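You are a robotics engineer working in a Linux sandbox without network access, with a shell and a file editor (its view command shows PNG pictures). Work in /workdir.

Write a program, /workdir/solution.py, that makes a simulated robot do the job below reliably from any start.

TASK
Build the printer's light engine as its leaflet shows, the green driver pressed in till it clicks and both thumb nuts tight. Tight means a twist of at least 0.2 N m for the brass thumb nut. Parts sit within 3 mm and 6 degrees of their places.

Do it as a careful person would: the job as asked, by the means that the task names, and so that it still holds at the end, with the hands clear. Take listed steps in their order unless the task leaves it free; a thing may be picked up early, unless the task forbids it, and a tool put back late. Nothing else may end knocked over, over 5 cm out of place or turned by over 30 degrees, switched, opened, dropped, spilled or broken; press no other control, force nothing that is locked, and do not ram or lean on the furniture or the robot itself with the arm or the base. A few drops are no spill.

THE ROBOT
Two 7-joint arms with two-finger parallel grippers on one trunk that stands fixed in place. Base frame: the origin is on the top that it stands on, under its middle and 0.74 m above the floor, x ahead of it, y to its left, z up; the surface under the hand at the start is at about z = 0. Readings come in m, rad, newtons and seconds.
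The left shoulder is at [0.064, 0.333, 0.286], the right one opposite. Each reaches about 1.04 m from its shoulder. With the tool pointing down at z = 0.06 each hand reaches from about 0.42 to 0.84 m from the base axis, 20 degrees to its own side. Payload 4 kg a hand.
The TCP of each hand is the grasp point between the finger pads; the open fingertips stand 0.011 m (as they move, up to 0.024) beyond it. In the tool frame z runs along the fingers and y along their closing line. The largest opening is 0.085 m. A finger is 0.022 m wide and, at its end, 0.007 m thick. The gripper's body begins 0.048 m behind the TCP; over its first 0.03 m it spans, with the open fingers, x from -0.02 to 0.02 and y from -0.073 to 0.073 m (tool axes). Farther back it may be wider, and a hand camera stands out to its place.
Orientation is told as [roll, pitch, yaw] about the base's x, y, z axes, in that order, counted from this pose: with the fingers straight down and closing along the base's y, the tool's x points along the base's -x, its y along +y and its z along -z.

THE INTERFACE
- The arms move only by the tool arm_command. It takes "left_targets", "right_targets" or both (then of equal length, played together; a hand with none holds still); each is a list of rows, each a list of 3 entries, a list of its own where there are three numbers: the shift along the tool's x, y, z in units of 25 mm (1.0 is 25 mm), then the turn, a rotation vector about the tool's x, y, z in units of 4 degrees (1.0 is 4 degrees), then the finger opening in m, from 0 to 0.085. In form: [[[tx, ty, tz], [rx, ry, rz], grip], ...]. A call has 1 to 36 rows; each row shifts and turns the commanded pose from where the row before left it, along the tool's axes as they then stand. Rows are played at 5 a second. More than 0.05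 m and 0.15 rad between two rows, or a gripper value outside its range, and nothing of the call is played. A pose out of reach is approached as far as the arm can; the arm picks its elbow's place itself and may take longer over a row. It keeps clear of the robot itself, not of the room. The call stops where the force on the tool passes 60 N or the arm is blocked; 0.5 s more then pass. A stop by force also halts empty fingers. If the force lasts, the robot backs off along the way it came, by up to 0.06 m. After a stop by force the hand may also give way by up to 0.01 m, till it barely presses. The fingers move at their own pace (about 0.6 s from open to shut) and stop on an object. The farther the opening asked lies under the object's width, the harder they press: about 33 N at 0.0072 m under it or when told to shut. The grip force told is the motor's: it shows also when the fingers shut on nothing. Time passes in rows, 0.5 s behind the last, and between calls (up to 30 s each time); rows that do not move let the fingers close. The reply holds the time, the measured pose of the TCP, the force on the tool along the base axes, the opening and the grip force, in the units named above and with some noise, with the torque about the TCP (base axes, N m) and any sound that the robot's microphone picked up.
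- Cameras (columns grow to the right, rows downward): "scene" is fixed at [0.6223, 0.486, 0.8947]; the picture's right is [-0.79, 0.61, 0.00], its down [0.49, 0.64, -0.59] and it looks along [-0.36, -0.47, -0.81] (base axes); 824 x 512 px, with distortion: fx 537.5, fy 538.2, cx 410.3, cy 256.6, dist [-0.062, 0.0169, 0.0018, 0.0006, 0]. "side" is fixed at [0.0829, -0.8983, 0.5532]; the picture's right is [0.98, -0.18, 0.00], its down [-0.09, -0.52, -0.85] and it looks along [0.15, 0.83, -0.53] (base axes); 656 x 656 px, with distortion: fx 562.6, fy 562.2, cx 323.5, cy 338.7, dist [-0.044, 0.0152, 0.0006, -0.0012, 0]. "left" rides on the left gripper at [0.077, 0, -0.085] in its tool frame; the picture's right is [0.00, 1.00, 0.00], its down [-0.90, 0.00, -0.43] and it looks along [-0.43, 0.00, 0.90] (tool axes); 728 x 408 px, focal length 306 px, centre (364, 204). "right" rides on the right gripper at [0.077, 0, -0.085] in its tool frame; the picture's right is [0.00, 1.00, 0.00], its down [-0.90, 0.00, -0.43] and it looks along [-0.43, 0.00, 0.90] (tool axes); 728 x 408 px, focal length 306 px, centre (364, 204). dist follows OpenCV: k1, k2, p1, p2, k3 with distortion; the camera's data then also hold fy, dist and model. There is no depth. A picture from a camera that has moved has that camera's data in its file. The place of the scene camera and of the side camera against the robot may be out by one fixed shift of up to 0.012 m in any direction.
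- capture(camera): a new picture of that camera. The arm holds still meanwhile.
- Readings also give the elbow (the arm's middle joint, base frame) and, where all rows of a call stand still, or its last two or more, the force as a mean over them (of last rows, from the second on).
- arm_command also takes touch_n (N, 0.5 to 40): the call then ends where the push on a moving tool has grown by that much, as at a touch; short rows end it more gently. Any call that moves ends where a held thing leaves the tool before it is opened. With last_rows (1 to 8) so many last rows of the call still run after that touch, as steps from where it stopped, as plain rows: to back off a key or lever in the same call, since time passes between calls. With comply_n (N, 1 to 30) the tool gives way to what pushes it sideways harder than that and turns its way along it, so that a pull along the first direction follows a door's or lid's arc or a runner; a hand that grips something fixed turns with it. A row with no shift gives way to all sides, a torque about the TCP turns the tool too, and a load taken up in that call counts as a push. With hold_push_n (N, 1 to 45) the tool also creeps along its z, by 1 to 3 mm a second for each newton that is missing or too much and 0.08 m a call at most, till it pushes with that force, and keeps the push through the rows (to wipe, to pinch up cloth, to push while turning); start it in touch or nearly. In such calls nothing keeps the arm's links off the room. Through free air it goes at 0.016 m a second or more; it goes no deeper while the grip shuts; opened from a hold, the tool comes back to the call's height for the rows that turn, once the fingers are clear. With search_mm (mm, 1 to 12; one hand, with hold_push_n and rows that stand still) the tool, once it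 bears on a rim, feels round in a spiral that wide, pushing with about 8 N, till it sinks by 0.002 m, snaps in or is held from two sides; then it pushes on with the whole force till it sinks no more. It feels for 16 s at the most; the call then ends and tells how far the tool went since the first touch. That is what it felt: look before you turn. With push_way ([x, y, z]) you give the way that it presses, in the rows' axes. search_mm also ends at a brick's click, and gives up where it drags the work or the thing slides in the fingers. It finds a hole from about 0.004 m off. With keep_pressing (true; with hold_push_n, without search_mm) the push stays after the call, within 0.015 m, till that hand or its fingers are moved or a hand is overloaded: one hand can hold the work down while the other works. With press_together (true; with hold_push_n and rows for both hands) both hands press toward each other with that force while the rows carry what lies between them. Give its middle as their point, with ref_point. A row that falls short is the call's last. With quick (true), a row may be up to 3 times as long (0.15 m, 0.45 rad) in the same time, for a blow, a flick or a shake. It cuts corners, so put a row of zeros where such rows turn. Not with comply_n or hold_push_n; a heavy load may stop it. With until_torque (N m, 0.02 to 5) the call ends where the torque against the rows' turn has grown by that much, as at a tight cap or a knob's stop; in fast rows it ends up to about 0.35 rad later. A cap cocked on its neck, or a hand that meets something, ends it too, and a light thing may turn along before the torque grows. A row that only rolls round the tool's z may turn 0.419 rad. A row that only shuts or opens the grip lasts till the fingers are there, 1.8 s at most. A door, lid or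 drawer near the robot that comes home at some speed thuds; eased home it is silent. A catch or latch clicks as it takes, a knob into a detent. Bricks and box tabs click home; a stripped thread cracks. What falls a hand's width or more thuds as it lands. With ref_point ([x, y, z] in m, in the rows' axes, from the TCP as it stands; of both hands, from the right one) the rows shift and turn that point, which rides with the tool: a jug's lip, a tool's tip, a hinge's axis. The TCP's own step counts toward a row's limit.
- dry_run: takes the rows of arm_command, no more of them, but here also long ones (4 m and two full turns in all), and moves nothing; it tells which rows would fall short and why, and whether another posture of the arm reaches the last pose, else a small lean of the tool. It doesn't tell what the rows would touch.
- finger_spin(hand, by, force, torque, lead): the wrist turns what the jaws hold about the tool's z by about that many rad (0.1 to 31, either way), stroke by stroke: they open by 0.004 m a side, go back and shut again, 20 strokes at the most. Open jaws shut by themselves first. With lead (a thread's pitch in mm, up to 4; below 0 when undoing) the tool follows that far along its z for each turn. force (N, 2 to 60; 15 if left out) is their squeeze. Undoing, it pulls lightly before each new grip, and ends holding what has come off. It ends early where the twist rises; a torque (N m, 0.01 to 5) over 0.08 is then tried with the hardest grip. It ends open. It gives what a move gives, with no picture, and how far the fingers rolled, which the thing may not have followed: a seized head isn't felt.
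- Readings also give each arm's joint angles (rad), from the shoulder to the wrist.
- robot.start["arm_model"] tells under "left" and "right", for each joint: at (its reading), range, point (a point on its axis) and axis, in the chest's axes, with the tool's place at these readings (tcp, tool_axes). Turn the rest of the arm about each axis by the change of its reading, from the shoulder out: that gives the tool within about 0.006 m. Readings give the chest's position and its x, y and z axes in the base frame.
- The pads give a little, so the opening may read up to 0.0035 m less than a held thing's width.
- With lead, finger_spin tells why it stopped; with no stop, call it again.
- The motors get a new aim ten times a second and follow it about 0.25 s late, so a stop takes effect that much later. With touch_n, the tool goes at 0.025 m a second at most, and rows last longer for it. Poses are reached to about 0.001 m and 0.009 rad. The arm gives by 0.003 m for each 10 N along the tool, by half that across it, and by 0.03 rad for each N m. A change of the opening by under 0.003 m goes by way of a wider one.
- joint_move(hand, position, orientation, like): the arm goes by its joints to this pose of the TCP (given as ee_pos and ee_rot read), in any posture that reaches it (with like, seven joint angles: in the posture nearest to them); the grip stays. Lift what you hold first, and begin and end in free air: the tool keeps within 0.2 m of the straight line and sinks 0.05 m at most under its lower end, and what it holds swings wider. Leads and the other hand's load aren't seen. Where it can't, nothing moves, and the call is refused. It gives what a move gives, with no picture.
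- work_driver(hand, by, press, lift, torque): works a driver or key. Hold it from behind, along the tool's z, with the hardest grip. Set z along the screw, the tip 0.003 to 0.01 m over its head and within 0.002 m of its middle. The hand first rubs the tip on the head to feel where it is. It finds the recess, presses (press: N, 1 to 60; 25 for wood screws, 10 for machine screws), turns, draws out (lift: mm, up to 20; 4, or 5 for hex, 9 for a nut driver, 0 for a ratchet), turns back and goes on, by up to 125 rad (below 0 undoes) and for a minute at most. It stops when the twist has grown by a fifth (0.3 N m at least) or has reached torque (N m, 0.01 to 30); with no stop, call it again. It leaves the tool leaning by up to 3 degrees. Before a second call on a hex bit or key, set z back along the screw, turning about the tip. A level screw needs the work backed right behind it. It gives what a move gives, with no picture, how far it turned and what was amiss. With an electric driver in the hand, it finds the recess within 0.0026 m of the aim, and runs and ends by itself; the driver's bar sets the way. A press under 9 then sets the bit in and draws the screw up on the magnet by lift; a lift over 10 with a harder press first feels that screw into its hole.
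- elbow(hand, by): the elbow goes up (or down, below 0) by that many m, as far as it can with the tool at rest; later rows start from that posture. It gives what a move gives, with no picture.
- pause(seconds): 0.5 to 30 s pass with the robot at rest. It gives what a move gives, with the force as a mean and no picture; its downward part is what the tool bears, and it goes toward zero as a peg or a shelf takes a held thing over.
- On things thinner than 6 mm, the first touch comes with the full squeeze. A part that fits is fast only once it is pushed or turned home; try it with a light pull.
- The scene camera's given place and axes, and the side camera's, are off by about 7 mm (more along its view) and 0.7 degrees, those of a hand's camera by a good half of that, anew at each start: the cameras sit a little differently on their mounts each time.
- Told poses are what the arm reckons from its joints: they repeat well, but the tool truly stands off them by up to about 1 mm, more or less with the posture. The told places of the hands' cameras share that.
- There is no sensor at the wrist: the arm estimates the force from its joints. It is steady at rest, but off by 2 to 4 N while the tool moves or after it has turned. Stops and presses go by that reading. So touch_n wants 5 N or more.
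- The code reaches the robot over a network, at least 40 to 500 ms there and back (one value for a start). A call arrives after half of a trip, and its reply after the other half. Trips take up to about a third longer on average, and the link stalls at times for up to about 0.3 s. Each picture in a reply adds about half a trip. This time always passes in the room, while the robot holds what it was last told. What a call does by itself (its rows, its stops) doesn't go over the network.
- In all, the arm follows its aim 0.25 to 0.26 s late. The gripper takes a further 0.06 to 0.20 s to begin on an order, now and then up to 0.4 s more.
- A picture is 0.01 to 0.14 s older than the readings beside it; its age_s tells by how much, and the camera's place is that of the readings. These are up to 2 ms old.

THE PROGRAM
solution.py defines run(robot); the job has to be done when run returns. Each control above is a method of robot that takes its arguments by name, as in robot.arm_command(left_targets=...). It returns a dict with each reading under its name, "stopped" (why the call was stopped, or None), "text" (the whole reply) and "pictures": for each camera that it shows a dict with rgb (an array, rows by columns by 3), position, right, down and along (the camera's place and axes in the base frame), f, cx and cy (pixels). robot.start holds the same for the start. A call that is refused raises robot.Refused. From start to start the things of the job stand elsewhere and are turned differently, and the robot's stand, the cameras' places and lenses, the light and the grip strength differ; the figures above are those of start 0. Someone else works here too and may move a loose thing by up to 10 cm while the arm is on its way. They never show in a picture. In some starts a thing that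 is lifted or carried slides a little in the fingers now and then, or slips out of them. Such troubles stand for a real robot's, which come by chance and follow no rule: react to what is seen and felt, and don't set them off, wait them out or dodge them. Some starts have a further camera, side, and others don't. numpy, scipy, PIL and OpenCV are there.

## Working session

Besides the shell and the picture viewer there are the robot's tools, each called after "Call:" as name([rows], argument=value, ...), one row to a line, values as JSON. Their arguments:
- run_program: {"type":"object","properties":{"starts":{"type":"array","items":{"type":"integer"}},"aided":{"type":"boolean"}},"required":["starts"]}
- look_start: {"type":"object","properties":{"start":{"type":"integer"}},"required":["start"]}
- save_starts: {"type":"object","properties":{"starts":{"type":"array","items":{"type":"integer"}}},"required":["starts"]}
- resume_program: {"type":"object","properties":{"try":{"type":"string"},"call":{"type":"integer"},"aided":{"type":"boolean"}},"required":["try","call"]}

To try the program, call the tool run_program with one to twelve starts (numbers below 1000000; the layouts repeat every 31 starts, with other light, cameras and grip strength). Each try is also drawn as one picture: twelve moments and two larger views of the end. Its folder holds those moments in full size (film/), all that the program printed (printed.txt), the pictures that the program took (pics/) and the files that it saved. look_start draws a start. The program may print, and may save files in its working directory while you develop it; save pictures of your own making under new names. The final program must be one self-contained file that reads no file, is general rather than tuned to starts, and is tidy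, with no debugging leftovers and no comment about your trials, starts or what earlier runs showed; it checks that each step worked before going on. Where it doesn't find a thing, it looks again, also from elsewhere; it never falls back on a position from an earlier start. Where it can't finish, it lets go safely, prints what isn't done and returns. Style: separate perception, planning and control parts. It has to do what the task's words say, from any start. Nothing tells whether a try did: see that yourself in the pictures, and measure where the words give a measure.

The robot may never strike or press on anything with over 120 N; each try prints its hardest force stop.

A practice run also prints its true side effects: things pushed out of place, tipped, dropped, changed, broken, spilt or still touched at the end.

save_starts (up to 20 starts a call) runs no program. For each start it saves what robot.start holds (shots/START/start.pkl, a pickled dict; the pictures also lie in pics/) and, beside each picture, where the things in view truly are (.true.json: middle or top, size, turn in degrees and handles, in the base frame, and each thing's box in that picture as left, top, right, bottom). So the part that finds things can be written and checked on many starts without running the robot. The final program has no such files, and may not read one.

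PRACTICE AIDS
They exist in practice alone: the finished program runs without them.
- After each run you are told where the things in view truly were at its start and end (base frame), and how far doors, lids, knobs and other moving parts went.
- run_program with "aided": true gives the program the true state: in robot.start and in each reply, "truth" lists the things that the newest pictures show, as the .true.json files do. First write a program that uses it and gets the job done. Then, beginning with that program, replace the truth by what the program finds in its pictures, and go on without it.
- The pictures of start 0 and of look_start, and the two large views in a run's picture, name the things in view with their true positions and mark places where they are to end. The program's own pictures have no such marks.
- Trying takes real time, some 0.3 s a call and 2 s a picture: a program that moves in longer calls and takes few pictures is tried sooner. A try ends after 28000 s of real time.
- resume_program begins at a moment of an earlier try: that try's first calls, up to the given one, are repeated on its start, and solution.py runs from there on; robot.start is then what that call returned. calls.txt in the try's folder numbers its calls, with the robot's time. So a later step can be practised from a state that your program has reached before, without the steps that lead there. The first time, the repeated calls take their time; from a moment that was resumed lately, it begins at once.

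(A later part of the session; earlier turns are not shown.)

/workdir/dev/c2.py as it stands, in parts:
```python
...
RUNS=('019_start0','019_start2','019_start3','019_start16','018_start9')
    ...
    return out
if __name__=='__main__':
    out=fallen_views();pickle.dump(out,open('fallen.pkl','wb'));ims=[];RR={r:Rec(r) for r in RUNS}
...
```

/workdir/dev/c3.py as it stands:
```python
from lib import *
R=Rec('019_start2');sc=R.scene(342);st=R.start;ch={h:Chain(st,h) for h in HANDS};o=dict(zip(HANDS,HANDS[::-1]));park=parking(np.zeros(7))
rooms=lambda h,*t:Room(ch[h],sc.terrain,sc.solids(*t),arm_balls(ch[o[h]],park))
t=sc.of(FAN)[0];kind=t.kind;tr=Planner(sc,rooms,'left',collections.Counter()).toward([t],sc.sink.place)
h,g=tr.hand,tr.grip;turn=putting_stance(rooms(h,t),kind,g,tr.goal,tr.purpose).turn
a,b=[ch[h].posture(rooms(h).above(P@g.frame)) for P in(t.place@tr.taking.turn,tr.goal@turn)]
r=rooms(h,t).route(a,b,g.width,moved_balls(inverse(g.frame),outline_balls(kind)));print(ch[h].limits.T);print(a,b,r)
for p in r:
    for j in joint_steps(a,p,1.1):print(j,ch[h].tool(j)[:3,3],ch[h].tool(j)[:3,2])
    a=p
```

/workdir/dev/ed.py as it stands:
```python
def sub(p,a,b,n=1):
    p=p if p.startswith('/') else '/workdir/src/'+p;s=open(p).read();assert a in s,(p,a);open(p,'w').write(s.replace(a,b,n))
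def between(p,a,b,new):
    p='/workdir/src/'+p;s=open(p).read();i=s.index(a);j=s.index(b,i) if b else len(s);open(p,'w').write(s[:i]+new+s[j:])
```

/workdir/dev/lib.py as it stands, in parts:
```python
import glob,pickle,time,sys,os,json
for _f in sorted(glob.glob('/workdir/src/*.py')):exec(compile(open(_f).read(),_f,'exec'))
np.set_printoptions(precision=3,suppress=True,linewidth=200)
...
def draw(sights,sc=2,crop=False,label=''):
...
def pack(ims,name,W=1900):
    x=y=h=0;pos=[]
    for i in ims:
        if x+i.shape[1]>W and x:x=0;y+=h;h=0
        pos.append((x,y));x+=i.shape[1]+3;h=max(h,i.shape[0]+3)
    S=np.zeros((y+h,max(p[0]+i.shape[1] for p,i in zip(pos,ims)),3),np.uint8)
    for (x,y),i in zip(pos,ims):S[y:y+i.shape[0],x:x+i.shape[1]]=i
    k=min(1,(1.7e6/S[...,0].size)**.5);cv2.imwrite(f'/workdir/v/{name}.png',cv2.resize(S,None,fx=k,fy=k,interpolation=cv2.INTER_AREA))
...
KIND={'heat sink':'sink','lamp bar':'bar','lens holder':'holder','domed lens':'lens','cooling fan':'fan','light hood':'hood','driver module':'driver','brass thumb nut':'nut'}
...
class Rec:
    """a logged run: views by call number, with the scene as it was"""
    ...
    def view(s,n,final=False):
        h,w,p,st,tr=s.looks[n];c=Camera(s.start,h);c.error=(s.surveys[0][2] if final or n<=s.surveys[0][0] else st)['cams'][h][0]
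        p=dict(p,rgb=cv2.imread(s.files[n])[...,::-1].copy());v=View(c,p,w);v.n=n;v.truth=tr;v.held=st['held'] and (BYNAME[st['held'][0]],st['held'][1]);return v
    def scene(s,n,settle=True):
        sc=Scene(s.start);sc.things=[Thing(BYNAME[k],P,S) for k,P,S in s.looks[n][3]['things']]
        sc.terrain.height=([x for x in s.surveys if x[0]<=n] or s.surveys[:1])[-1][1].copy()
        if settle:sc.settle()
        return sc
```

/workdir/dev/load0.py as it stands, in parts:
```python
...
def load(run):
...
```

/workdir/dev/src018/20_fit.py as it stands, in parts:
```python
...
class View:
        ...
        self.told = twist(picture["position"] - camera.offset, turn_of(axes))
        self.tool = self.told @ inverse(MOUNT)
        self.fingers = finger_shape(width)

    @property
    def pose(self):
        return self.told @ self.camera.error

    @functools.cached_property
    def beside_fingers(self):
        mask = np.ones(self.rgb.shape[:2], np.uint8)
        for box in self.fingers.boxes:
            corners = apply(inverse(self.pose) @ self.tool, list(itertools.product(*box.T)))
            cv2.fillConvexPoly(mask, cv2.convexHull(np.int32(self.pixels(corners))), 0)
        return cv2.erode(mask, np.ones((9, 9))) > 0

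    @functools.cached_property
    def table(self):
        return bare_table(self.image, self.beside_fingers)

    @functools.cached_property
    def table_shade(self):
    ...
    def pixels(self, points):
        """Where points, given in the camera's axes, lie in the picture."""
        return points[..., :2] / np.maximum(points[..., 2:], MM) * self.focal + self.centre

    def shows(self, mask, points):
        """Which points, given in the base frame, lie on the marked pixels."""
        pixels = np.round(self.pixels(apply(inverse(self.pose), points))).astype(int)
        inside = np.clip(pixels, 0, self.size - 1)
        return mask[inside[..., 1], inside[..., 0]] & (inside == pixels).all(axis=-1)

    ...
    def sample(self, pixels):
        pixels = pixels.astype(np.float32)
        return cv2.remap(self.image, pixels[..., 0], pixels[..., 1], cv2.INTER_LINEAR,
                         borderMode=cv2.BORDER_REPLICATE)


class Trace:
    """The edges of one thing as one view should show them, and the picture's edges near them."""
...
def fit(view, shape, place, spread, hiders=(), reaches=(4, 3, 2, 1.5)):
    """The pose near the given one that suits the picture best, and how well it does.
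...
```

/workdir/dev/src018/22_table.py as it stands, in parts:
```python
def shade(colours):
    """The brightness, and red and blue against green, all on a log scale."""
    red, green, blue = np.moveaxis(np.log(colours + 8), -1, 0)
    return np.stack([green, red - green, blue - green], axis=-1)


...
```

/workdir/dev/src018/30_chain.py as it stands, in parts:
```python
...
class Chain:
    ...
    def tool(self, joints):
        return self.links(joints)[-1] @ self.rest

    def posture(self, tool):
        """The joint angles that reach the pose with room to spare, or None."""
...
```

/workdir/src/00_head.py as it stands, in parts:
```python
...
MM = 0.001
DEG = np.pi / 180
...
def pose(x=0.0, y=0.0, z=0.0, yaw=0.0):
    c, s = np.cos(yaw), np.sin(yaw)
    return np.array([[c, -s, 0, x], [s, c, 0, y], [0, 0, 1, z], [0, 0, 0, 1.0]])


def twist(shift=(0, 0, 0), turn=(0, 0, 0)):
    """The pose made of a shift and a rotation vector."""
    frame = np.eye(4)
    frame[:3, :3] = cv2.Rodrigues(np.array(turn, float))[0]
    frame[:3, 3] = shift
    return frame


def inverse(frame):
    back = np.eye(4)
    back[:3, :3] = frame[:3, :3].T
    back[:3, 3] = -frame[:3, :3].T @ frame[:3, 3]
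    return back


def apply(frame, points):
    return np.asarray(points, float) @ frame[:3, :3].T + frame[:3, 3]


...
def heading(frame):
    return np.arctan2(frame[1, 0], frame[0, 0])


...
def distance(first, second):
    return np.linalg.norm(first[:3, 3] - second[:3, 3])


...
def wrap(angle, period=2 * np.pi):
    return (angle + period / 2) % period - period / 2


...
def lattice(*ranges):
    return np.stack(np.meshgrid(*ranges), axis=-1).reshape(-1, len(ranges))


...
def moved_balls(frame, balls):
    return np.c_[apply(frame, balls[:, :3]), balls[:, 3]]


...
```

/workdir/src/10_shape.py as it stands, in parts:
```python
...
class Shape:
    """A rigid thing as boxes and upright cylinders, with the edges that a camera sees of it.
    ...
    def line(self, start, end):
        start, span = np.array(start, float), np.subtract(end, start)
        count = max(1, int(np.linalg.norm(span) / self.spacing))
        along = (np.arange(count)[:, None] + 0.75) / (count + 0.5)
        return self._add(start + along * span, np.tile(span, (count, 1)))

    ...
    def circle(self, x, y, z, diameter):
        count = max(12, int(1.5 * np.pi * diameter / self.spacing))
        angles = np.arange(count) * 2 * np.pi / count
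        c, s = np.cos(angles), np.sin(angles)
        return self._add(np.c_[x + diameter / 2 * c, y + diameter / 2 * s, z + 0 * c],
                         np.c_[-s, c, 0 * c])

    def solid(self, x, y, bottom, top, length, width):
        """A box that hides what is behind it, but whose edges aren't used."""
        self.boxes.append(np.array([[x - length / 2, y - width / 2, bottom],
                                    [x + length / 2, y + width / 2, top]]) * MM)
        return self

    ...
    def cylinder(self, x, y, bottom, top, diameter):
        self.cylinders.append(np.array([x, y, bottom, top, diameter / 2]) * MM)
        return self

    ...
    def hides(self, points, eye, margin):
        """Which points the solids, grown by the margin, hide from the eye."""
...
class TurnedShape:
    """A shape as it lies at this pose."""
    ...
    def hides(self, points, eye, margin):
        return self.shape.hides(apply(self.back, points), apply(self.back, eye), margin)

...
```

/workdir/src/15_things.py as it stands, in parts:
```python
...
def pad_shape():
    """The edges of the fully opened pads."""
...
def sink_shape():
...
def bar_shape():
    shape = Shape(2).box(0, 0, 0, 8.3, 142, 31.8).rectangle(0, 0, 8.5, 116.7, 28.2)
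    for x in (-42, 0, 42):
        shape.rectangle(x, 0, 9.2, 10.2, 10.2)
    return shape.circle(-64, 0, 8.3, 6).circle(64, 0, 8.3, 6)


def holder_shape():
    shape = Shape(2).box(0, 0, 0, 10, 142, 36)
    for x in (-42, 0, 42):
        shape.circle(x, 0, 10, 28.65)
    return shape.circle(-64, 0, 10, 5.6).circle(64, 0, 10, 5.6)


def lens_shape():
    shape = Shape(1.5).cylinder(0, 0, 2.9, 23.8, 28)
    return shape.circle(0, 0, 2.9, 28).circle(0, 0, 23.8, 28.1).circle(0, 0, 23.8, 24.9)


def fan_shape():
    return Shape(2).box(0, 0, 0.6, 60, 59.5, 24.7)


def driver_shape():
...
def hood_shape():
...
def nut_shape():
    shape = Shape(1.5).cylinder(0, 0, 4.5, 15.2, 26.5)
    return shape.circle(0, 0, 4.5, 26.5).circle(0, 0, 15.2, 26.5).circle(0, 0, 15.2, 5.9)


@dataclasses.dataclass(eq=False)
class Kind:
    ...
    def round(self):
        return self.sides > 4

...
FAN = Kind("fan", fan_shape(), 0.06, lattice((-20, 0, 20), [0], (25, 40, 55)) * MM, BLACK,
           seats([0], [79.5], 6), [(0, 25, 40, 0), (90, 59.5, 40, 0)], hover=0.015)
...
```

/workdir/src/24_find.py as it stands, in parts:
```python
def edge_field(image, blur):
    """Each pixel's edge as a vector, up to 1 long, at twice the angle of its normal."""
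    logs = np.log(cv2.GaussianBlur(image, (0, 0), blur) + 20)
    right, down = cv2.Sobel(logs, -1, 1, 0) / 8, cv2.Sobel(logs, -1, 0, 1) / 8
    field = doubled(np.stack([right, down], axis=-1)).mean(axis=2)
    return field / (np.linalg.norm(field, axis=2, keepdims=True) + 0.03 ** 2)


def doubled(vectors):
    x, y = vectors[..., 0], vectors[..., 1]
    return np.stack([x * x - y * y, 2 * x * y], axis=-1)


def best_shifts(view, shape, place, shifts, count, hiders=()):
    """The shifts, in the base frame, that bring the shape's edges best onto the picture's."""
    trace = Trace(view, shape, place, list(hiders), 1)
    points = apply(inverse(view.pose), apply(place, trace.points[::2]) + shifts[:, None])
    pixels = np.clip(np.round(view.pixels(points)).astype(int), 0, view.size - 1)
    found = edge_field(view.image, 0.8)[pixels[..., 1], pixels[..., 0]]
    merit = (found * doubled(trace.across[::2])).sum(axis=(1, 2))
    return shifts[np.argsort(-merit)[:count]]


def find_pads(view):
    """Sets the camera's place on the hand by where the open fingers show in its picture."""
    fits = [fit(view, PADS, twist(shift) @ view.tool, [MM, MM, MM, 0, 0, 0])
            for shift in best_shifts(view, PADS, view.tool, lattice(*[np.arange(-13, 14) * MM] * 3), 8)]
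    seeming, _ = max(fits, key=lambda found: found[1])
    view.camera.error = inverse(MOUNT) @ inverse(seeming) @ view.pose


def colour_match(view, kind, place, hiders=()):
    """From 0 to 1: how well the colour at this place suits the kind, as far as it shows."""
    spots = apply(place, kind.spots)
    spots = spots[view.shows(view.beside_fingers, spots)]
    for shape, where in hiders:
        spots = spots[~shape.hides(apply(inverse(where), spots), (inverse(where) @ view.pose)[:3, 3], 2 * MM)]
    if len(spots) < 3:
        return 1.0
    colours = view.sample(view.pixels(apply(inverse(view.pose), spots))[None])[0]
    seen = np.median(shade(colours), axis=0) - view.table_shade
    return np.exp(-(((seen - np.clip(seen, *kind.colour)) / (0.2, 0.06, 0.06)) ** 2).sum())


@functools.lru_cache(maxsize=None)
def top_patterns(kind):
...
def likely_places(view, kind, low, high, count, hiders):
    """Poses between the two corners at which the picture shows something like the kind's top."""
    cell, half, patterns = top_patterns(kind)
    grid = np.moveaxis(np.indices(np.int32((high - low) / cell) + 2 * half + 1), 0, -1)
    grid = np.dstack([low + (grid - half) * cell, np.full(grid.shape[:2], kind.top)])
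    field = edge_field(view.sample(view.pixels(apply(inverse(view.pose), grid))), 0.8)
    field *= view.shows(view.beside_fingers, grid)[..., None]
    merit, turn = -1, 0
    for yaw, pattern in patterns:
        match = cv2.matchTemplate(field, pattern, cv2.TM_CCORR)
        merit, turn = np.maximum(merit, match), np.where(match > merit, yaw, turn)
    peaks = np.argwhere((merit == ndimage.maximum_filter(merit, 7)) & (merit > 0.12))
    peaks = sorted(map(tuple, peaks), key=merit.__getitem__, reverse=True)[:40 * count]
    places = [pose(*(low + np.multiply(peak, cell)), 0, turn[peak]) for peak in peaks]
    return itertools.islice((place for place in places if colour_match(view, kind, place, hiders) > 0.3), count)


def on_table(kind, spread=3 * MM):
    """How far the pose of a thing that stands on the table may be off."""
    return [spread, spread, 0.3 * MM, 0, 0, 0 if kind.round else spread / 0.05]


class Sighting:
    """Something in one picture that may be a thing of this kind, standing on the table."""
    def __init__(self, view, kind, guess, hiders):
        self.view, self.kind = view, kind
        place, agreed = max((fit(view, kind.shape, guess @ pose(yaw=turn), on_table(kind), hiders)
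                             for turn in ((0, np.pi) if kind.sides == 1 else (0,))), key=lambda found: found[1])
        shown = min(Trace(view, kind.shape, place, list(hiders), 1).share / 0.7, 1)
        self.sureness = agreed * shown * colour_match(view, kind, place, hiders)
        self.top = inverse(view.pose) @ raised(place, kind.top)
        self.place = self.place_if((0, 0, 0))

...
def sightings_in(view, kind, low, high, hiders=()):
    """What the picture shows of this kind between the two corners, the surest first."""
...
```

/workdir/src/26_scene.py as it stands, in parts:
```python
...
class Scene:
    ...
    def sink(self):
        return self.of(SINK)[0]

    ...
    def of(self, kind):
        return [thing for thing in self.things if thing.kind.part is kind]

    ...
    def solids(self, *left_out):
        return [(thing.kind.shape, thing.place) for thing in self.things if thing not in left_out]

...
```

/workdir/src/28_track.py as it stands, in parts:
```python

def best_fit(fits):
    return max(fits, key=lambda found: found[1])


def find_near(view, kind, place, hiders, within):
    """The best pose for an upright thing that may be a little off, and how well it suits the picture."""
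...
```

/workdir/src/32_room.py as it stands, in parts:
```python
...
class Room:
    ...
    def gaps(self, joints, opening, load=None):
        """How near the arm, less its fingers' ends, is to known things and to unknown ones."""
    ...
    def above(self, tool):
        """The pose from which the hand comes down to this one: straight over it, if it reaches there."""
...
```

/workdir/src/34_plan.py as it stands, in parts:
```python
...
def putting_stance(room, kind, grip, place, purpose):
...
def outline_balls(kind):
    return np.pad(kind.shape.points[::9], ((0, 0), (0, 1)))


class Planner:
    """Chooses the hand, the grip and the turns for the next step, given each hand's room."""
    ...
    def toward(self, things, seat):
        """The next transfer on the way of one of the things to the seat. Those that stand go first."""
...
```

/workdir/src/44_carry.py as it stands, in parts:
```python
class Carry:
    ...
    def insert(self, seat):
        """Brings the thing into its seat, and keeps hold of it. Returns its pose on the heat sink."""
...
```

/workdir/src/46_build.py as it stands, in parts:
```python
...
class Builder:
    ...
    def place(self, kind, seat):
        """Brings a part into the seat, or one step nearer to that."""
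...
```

```bash
cd /workdir/dev; cat >> c3.py <<'EOF'
a=np.array([-0.94,0.69,-0.05,1.81,-0.44,1.31,2.72])
for n in (340,342):
  sc=R.scene(n);t=sc.of(FAN)[0];tr=Planner(sc,rooms,'left',collections.Counter()).toward([t],sc.sink.place);g=tr.grip
  turn=putting_stance(rooms(h,t),kind,g,tr.goal,tr.purpose).turn;b=ch[h].posture(rooms(h).above(tr.goal@turn@g.frame));print(tr.cost,tr.goal[:2,3],b)
  for j in np.linspace(a,b,5):print(ch[h].tool(j)[:3,3],np.round(rooms(h,t).gaps(j,.06,moved_balls(inverse(g.frame),outline_balls(kind))),3))
EOF
python3 c3.py | tail -12
```

```text
3.341104481670341 [0.06 0.46] [-0.888  0.473  0.     2.251  0.279  1.2    0.155]
[0.342 0.472 0.138] [0.05 0.09]
[0.269 0.462 0.133] [0.05  0.107]
[0.197 0.457 0.136] [0.05  0.128]
[0.13  0.459 0.145] [0.05  0.132]
[0.069 0.466 0.158] [0.039 0.12 ]
3.349457734952585 [0.06 0.46] [-0.888  0.473  0.     2.251  0.279  1.2    0.155]
[0.342 0.472 0.138] [0.05 0.09]
[0.269 0.462 0.133] [0.05  0.107]
[0.197 0.457 0.136] [0.05  0.128]
[0.13  0.459 0.145] [0.05  0.132]
[0.069 0.466 0.158] [0.039 0.12 ]
```

```bash
cd /workdir && cat > /tmp/e.py <<'EOF'
import sys; sys.path.insert(0,'/workdir/dev')
from ed import *
between('15_things.py','@dataclasses.dataclass',None,'''def fallen_lens_shape():
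    shape = lens_shape().cylinder(0, 0, 0, 2.9, 24.6).circle(0, 0, 0, 24.6)
    dome = [(x, 0, 11.5 + np.sqrt(17.5 ** 2 - x ** 2)) for x in np.linspace(-10.5, 10.5, 8)]
    for start, end in zip(dome, dome[1:]):
        shape.line(start, end)
    return shape


def fallen_nut_shape():
    return nut_shape().cylinder(0, 0, 0, 4.5, 13).circle(0, 0, 0, 13).circle(0, 0, 0, 5.9)


@dataclasses.dataclass(eq=False)
class Patch:
    """Some spots of a part, and the least and the most of their shade against the table's."""

    spots: np.ndarray
    colour: tuple
    facing: tuple = (0, 0, 1)


@dataclasses.dataclass(eq=False)
class Kind:
    """What the leaflet and the parts themselves tell of one kind of part, standing or fallen over."""

    name: str
    shape: Shape
    top: float            # the height of the outline that it shows from above
    patches: list
    holds: tuple = ()     # ways to hold it: turn in degrees; width, fingertip height and offset in mm
    seats: tuple = ()     # its places on the heat sink
    hover: float = 0.0    # the height over its seat at which it is still free
    proud: float = 0.0    # and at which it rests till it is pressed or screwed home
    sides: int = 2        # how often it looks the same in a full turn
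    righted: "Kind" = None      # if it has fallen over: its kind after a quarter turn back up
    lying: np.ndarray = None    # and the pose of that in its own frame

    @property
    def round(self):
        return self.sides > 4

    @property
    def part(self):
        return self.righted.part if self.righted else self


def patch(colour, xs, ys, zs, facing=(0, 0, 1)):
    return Patch(lattice(xs, ys, zs) * MM, colour, facing)


def seats(xs, ys, z):
    return tuple(pose(x * MM, y * MM, z * MM) for y in ys for x in xs)


def tipped(kind, shape, middle, roll, height, top, patches, hold, sides=1):
    """The kind tipped over toward x and rolled about x, till its middle is at this height."""
    lying = twist((0, 0, height * MM), (roll * DEG, 0, 0)) @ twist(turn=(0, 90 * DEG, 0)) @ pose(z=-middle * MM)
    return Kind(kind.name, TurnedShape(shape, lying), top * MM, patches, [(0, *hold), (180, *hold)],
                sides=sides, righted=kind, lying=lying)


WHITE = (0.15, -0.04, -0.1), (0.9, 0.07, 0.04)
PALE = (-0.8, -0.04, -0.2), (0.9, 0.1, 0.04)
BLACK = (-1.8, -0.06, -0.09), (-0.25, 0.08, 0.08)
VIOLET = (-0.3, -0.02, 0.14), (0.45, 0.1, 0.35)
LILAC = (-0.7, -0.04, 0.08), (0.5, 0.1, 0.35)
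GREEN = (-0.5, -0.9, -0.6), (0.4, -0.25, -0.15)
BRASS = (-1.3, 0.0, -1.3), (0.9, 0.35, -0.25)

PADS = pad_shape()
ROBOT_FEET = (Shape().cylinder(60, 330, 0, 200, 96).cylinder(60, -330, 0, 200, 96)
              .cylinder(0, 0, 0, 95, 96).solid(-24, 0, 90, 120, 192, 68))
SINK = Kind("heat sink", sink_shape(), 0.034, [patch(WHITE, (-102, -86, 86, 102), (-48, -26, 26, 48), [34])],
            sides=1)
BAR = Kind("lamp bar", bar_shape(), 0.0085, [patch(WHITE, (-54, -21, 21, 54), (-8, 0, 8), [8])],
           [(0, 32, 2, x) for x in (0, 25, -25)], seats([0], (28, -28), 34), hover=0.023)
HOLDER = Kind("lens holder", holder_shape(), 0.01, [patch(BLACK, (-60, -21, 21, 60), (-11, 11), [10])],
              [(0, 36, 2, x) for x in (0, 25, -25)], seats([0], (28, -28), 43), hover=0.015)
LENS = Kind("lens", lens_shape(), 0.024, [patch(VIOLET, (-5, 0, 5), (-5, 0, 5), [26])],
            [(0, 28, 12, 0)], seats((0, -42, 42), (28, -28), 43.7), hover=0.014, sides=18)
FAN = Kind("fan", fan_shape(), 0.06, [patch(BLACK, (-20, 0, 20), [0], (25, 40, 55))],
           [(0, 25, 40, 0), (90, 59.5, 40, 0)], seats([0], [79.5], 6), hover=0.015)
DRIVER = Kind("driver", driver_shape(), 0.041, [patch(GREEN, (-16, -8, 0, 8, 16), (-3, 3), [39])],
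              [(90, 46, 22, 0), (0, 18, 29, 0)], seats([0], [-78], 6), hover=0.016, proud=0.004)
HOOD = Kind("hood", hood_shape(), 0.045, [patch(BLACK, (-102, -83, 83, 102), (-8, 0, 8), [44])],
            [(0, 3, 30, -21), (0, 3, 30, 21)], seats([0], [0], 34), hover=0.020)
NUT = Kind("thumb nut", nut_shape(), 0.015, [patch(BRASS, (-7, -5, 5, 7), (-5, 5), [14])],
           [(0, 26.5, 4, 0)], seats((94, -94), [0], 79), hover=0.012, proud=0.007, sides=18)
STEPS = (BAR, HOLDER, LENS, FAN, DRIVER, HOOD, NUT)

LYING_LENS = tipped(LENS, fallen_lens_shape(), middle=12, roll=90, height=14, top=14, hold=(28, 2, 0),
                    patches=[patch(WHITE, (-3, 1, 5), (-4, 0, 4), [27]),
                             patch(LILAC, [14], (-3, 0, 3), (16, 19), facing=(1, 0, 0.15)),
                             patch(PALE, [-12], (-3, 0, 3), (12, 16), facing=(-1, 0, -0.15))])
LYING_NUT = tipped(NUT, fallen_nut_shape(), middle=10, roll=90, height=13.3, top=13.3, hold=(26.5, 2, 0),
                   patches=[patch(BRASS, (-2, 0, 2), (-5, 0, 5), [20])])
FALLEN = (
    tipped(FAN, FAN.shape, middle=30, roll=90, height=12.4, top=24.7, hold=(59.5, 2, 0), sides=4,
           patches=[patch(BLACK, (-27, -20, 20, 27), (-28, 28), [25])]),
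    tipped(DRIVER, DRIVER.shape, middle=21, roll=90, height=9, top=18, hold=(46, 2, 0),
           patches=[patch(GREEN, (-15, -9), (-16, -8, 0, 8, 16), [18]), patch(PALE, (0, 12), (-14, 0, 14), [18])]),
    tipped(DRIVER, DRIVER.shape, middle=21, roll=0, height=23, top=46, hold=(18, 14, 0),
           patches=[patch(GREEN, (-14, -7, 0, 7, 14), (-3, 3), [45])]),
    LYING_LENS,
    tipped(LYING_LENS, LYING_LENS.shape, middle=14, roll=0, height=17, top=26, hold=(28, 5, -2), sides=18,
           patches=[patch(WHITE, (-5, 0, 5), (-5, 0, 5), [29])]),
    LYING_NUT,
    tipped(LYING_NUT, LYING_NUT.shape, middle=13.3, roll=0, height=5.2, top=10.7, hold=(26.5, 1.5, -3.5),
           sides=18, patches=[patch(BRASS, (-8, -6, 6, 8), (-6, 6), [10])]),
)
''')
between('24_find.py','    spots = apply(place, kind.spots)','@functools','''    misfit, eye = 0, (inverse(place) @ view.pose)[:3, 3]
    for one in kind.patches:
        spots = apply(place, one.spots)
        spots = spots[view.shows(view.beside_fingers, spots) & ((eye - one.spots) @ one.facing > 0)]
        for shape, where in hiders:
            spots = spots[~shape.hides(apply(inverse(where), spots), (inverse(where) @ view.pose)[:3, 3], 2 * MM)]
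        if len(spots) >= 3:
            colours = view.sample(view.pixels(apply(inverse(view.pose), spots))[None])[0]
            seen = np.median(shade(colours), axis=0) - view.table_shade
            misfit += (((seen - np.clip(seen, *one.colour)) / (0.2, 0.06, 0.06)) ** 2).sum()
    return np.exp(-misfit)


''')
sub('24_find.py','''    places = [pose(*(low + np.multiply(peak, cell)), 0, turn[peak]) for peak in peaks]
''','''    ends = (0, np.pi) if kind.sides == 1 else (0,)
    places = [pose(*(low + np.multiply(peak, cell)), 0, turn[peak] + end) for peak in peaks for end in ends]
''')
sub('24_find.py','''    return itertools.islice((place for place in places if colour_match(view, kind, place, hiders) > 0.3), count)''','''    suited = (place for place in places if colour_match(view, kind, place, hiders) > 0.3)
    return itertools.islice(suited, count * len(ends))''')
between('24_find.py','        place, agreed = max(','        shown = ','''        place, agreed = fit(view, kind.shape, guess, on_table(kind), hiders)
''')
import re,glob
for f in glob.glob('/workdir/src/*.py')+['/workdir/dev/wrap.py','/workdir/dev/x8.py']:
    s=open(f).read();open(f,'w').write(re.sub(r'\.upright\b','.righted',s))
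EOF
python3 /tmp/e.py; dev/mk.sh; cd dev; cat > c4.py <<'EOF'
from c2 import *
out=pickle.load(open('fallen.pkl','rb'));RR={r:Rec(r) for r in RUNS};GT={};ims=[]
IDX={('fan',1):0,('driver',1):1,('lens',1):3,('lens',2):4,('nut',2):6}
for k,L in sorted(out.items()):
    kind=FALLEN[IDX[k[:2]]];L=sorted(L,key=lambda x:x[0]);t=L[0][2];R=RR[k[2]];V=[R.view(n) for _,n,_ in L[:4]];best=[]
    for y in ([0] if kind.round else np.arange(0,360/kind.sides,15)*DEG):
        F=[fit(v,kind.shape,pose(*t['centre'][:2],0,y)@pose(-2.5*MM*(kind is LYING_LENS)),[2*MM,2*MM,.3*MM,0,0,.12]) for v in V]
        best.append((np.mean([a*(.5+.5*colour_match(v,kind,P)) for v,(P,a) in zip(V,F)]),max(F,key=lambda f:f[1])[0]))
    a,P=max(best,key=lambda b:b[0]);GT[k]=(IDX[k[:2]],P,[n for _,n,_ in L])
    im=draw([(V[0],kind.shape,fit(V[0],kind.shape,P,on_table(kind))[0],[])],4,True,'%.2f'%a);ims.append(cv2.resize(im,None,fx=180/im.shape[0],fy=180/im.shape[0],interpolation=cv2.INTER_AREA))
    if k[0]=='fan':ims.pop()
pickle.dump(GT,open('fallen_gt.pkl','wb'));pack(ims,'a',1400)
EOF
python3 c4.py
```

```text
1944 solution.py
```

View /workdir/v/a.png

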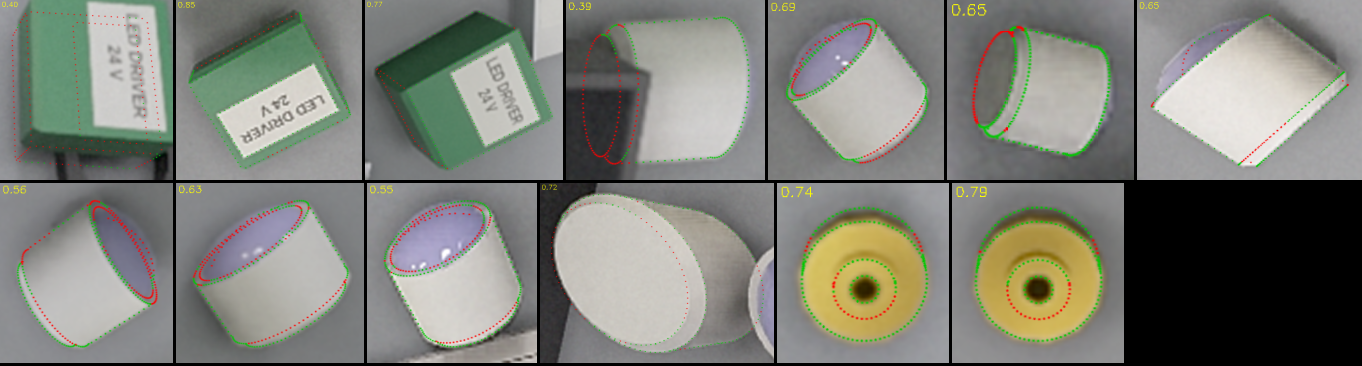

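```bash
cd /workdir && cat > /tmp/e.py <<'EOF'
import sys; sys.path.insert(0,'/workdir/dev')
from ed import *
between('15_things.py','def fallen_lens_shape','def fallen_nut_shape','''def fallen_lens_shape():
    shape = lens_shape().cylinder(0, 0, 23.8, 26, 21).cylinder(0, 0, 26, 28.2, 13)
    return shape.cylinder(0, 0, 0, 2.4, 24).circle(0, 0, 0, 24.2)


''')
EOF
python3 /tmp/e.py; cd dev; python3 c4.py; cat > c5.py <<'EOF'
from c2 import *
from multiprocessing import Pool
GT=pickle.load(open('fallen_gt.pkl','rb'))
def kn(k):return 'U' if not k.righted else str(FALLEN.index(k))
def one(k):
    i,P,ns=GT[k];R=Rec(k[2]);kind=FALLEN[i];out=[]
    for n in ns[:1]+ns[1::3][:5]:
        v=R.view(n);res=[]
        for kk in [kind.part]+[f for f in FALLEN if f.part is kind.part]:
            for s in sightings_in(v,kk,P[:2,3]-.25,P[:2,3]+.25):
                d=distance(s.place,P);good=kk is kind and d<.006 and (kind.round or abs(wrap(heading(s.place)-heading(P),2*np.pi/kind.sides))<.3)
                other=any(KIND.get(t['name']) and np.linalg.norm(t['centre'][:2]-s.place[:2,3])<max(t['size'])*.6 for t in v.truth)
                res.append((0 if good else 1 if d<.02 else 3 if other else 2,s.sureness,kn(kk)))
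        b=[max([(s,q) for c,s,q in res if c==j],default=(0,'')) for j in range(3)]
        F,a=fit(v,kind.shape,P,on_table(kind))
        out.append('%s|%s|%s'%('%2.0f'%(100*b[0][0]) if b[0][0] else '(a%.0f c%.0f)'%(100*a,100*colour_match(v,kind,F)),*['%.0f:%s'%(100*x[0],x[1]) if x[0] else '' for x in b[1:]]))
    return '%s%d %s  '%(k[0],k[1],k[2][9:])+'  '.join(out)
if __name__=='__main__':
    for l in Pool(2).map(one,[k for k in GT if k[0] in sys.argv[1:]],1):print(l)
EOF
time python3 c5.py driver lens nut
```

```text
driver1 0  (a13 c22)|40:1|  44|35:2|  (a28 c43)|46:1|  46|56:U|  64|49:U|
driver1 2  75||  92||  81|38:U|  66|47:2|33:2
driver1 3  53||  52||  76||56:2  54||  82|43:2|  (a65 c100)||
lens1 0  (a47 c0)||  (a58 c100)||43:U  (a65 c0)|33:4|  52|33:4|  (a65 c100)|36:4|  70|49:4|33:3
lens1 0  64|34:4|41:3  (a75 c100)|37:4|48:4  75|44:4|33:3  (a63 c100)|52:4|46:4  75|59:4|34:3  (a64 c100)|47:4|
lens1 16  (a73 c100)|40:4|  (a62 c100)|43:4|35:U  (a57 c100)|46:4|40:U  (a73 c100)|64:4|
lens1 2  52||  (a75 c100)||  (a70 c100)|34:4|  (a71 c100)|39:4|  (a81 c100)|47:4|  77|43:4|
lens1 3  33||  (a66 c100)|55:4|  (a67 c100)|50:4|  78|55:4|31:3
lens1 3  (a60 c100)||32:3  (a58 c100)||  (a63 c100)||  44|42:4|36:4  44|50:4|  66|45:4|63:3
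lens1 3  (a67 c100)|43:4|52:3  43||  (a66 c100)|36:3|40:3  54|52:4|56:3  74|51:4|63:3  63|43:4|55:4
lens2 2  71||  74||  76||  76||  78||  55||35:4
nut2 0  77|78:U|  67|81:U|  69|86:U|  69|79:U|34:5
nut2 2  79|80:U|  79|84:U|  80|80:U|  82|83:U|  77|79:U|
real	0m25.040s
user	0m46.038s
sys	0m1.195s
```

```bash
cd /workdir && cat > /tmp/e.py <<'EOF'
import sys; sys.path.insert(0,'/workdir/dev')
from ed import *
sub('20_fit.py','''    @functools.cached_property
    def table(self):''','''    @functools.cached_property
    def edges(self):
        return edge_field(self.image, 0.8)

    @functools.cached_property
    def table(self):''')
between('24_find.py','def best_shifts','def find_pads','''def shift_merits(view, shape, place, shifts, hiders):
    """How well each shift, in the base frame, brings the shape's edges onto the picture's."""
    trace = Trace(view, shape, place, list(hiders), 1)
    points = apply(inverse(view.pose), apply(place, trace.points[::2]) + shifts[:, None])
    pixels = np.clip(np.round(view.pixels(points)).astype(int), 0, view.size - 1)
    return (view.edges[pixels[..., 1], pixels[..., 0]] * doubled(trace.across[::2])).sum(axis=(1, 2))


def best_shifts(view, shape, place, shifts, count, hiders=()):
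    return shifts[np.argsort(-shift_merits(view, shape, place, shifts, hiders))[:count]]


def best_turns(view, kind, place, hiders):
    """A few poses near this one, turned any way, that bring the edges best onto the picture's."""
    steps = np.linspace(-9 * MM, 9 * MM, 13)
    shifts, found = lattice(steps, steps, [0]), []
    for yaw in np.arange(0, 360 / kind.sides - 10, 12) * DEG:
        merits = shift_merits(view, kind.shape, place @ pose(yaw=yaw), shifts, hiders)
        turned = twist(shifts[merits.argmax()]) @ place @ pose(yaw=yaw)
        found.append((turned, merits.max() * colour_match(view, kind, turned, hiders)))
    return [turned for turned, _ in sorted(found, key=lambda one: -one[1])[:3]]


''')
between('24_find.py','        place, agreed = fit(view, kind.shape, guess','        self.top =','''        fits = [fit(view, kind.shape, start, on_table(kind), hiders)
                for start in (best_turns(view, kind, guess, hiders) if kind.righted else [guess])]
        place, suited = best_fit((place, agreed * colour_match(view, kind, place, hiders)) for place, agreed in fits)
        trace = Trace(view, kind.shape, place, list(hiders), 1)
        self.sureness = suited * min(trace.share / 0.7, 1)
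        self.explained = (suited - 0.25) * trace.length.sum()
''')
sub('28_track.py','''def best_fit(fits):
    return max(fits, key=lambda found: found[1])


''','')
open('/workdir/src/20_fit.py','a').write('''

def best_fit(fits):
    return max(fits, key=lambda found: found[1])
''')
sub('24_find.py','max(fits, key=lambda found: found[1])','best_fit(fits)')
EOF
python3 /tmp/e.py; cd dev; time python3 c5.py driver lens; cat > c6.py <<'EOF'
from c2 import *
GT=pickle.load(open('fallen_gt.pkl','rb'))
def row(v,part,P,h=()):
    S=[Sighting(v,kk,P,h) for kk in [part]+[f for f in FALLEN if f.part is part]]
    return '/'.join('%.0f'%(100*s.sureness) for s in S)+'='+'/'.join('%.0f'%s.explained for s in S)
for k,(i,P,ns) in GT.items():
    if k[0]!='fan':R=Rec(k[2]);print(k[:2],*[row(R.view(n),FALLEN[i].part,P,[x for x in R.scene(n,False).solids()]) for n in ns[:3]])
for s in (6,10,11,12,13,14,15,17):
    R=Rec('019_start%d'%s);out=[]
    for n in R.looks:
        h,w,p,st,tr=R.looks[n]
        for k,P,S in st['things']:
            if k=='thumb nut' and S is None and not st['held'] and np.linalg.norm(p['position']-P[:3,3])<.26:
                v=R.view(n)
                if np.linalg.norm(v.tool[:2,3]-P[:2,3])<.02:out.append(row(v,NUT,P))
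    print(s,*out[:4])
EOF
python3 c6.py
```

```text
driver1 0  43||  44|40:2|  51|42:2|  57|56:U|  64|49:U|
driver1 2  75|34:2|34:1  93||  81|38:U|  66|50:2|37:2
driver1 3  76||  81||  76||57:2  79||  82|44:2|  (a65 c100)||
lens1 0  (a47 c0)|33:3|  59||43:3  (a65 c0)|33:4|  56|33:4|32:3  66|36:4|  70|50:4|43:3
lens1 0  65|34:4|52:3  75|37:4|48:4  75|50:4|56:3  62|52:4|58:3  76|59:4|52:3  (a64 c100)|45:4|31:3
lens1 16  73|40:4|  62|43:4|35:U  57|46:4|40:U  73|64:4|
lens1 2  70|30:4|  75||  70|35:4|38:3  71|40:4|53:3  80|47:4|56:3  77|43:4|57:3
lens1 3  62||32:3  66|54:4|33:3  67|49:4|  78|55:4|42:3
lens1 3  60||37:3  58||  63||40:3  58|42:4|41:3  69|50:4|45:3  67|45:4|59:3
lens1 3  67|48:4|53:3  67||  66|34:4|38:3  71|52:4|62:3  74|46:4|57:3  66|43:4|59:3
lens2 2  71||34:3  74||39:3  76|40:3|47:3  76|51:3|35:3  78|67:3|33:3  55||41:3
('driver', 1) 8/44/15=-29/34/-15 0/49/34=-20/29/7 0/49/36=-20/29/8
('driver', 1) 0/75/0=-37/86/-22 0/93/0=-43/106/-43 0/93/7=-43/106/-20
('driver', 1) 0/76/0=-51/93/-46 0/82/0=-49/99/-42 0/78/11=-36/88/-17
('lens', 1) 0/59/25=-33/40/3 0/60/30=-36/46/7 0/59/31=-35/50/9
('lens', 1) 0/65/34=-37/45/14 0/75/36=-33/46/15 0/73/36=-24/28/10
('lens', 1) 0/73/39=-25/35/14 0/63/42=-18/19/12 0/68/44=-18/22/13
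('lens', 1) 0/70/27=-52/69/3 0/75/31=-41/57/9 0/75/35=-37/61/14
('lens', 1) 0/62/30=-39/44/8 0/66/55=-23/38/25 0/65/38=-24/32/12
('lens', 1) 0/60/29=-42/48/6 0/58/27=-39/43/3 0/72/42=-36/46/24
('lens', 1) 0/67/41=-39/57/25 0/68/24=-30/43/-1 0/67/29=-33/45/4
('lens', 2) 0/36/72=-52/19/94 0/30/74=-47/6/93 0/55/71=-38/38/60
('nut', 2) 78/38/76=48/11/59 81/43/67=45/12/42 77/62/76=41/29/52
('nut', 2) 80/37/79=51/10/63 85/43/79=50/13/57 81/54/79=45/22/56
6 90/34/55=63/8/37 89/36/41=88/14/28 86/30/63=60/4/48 86/36/40=83/15/26
10 92/30/66=63/4/49 88/32/48=85/9/39 91/31/62=63/5/44 89/34/48=86/11/39
11 90/35/57=63/9/39 92/36/47=91/14/37 84/33/45=78/11/34 90/32/53=65/6/36
12 93/36/58=64/10/39 91/37/46=86/16/34 93/35/64=64/8/46 86/32/43=80/9/29
13 89/31/57=62/6/40 89/35/48=88/13/40 87/40/69=51/11/47 79/29/63=63/4/57
14 93/34/60=66/8/44 85/33/41=84/10/27 93/31/62=67/6/46 87/35/41=85/13/28
15 93/31/64=66/5/48 87/34/43=84/12/30 90/30/50=76/7/37 87/27/37=80/4/18
17 91/32/66=64/6/51 89/31/51=88/8/45 90/40/61=71/15/49 85/52/40=80/35/24
real	0m51.788s
user	1m35.295s
sys	0m0.533s
```

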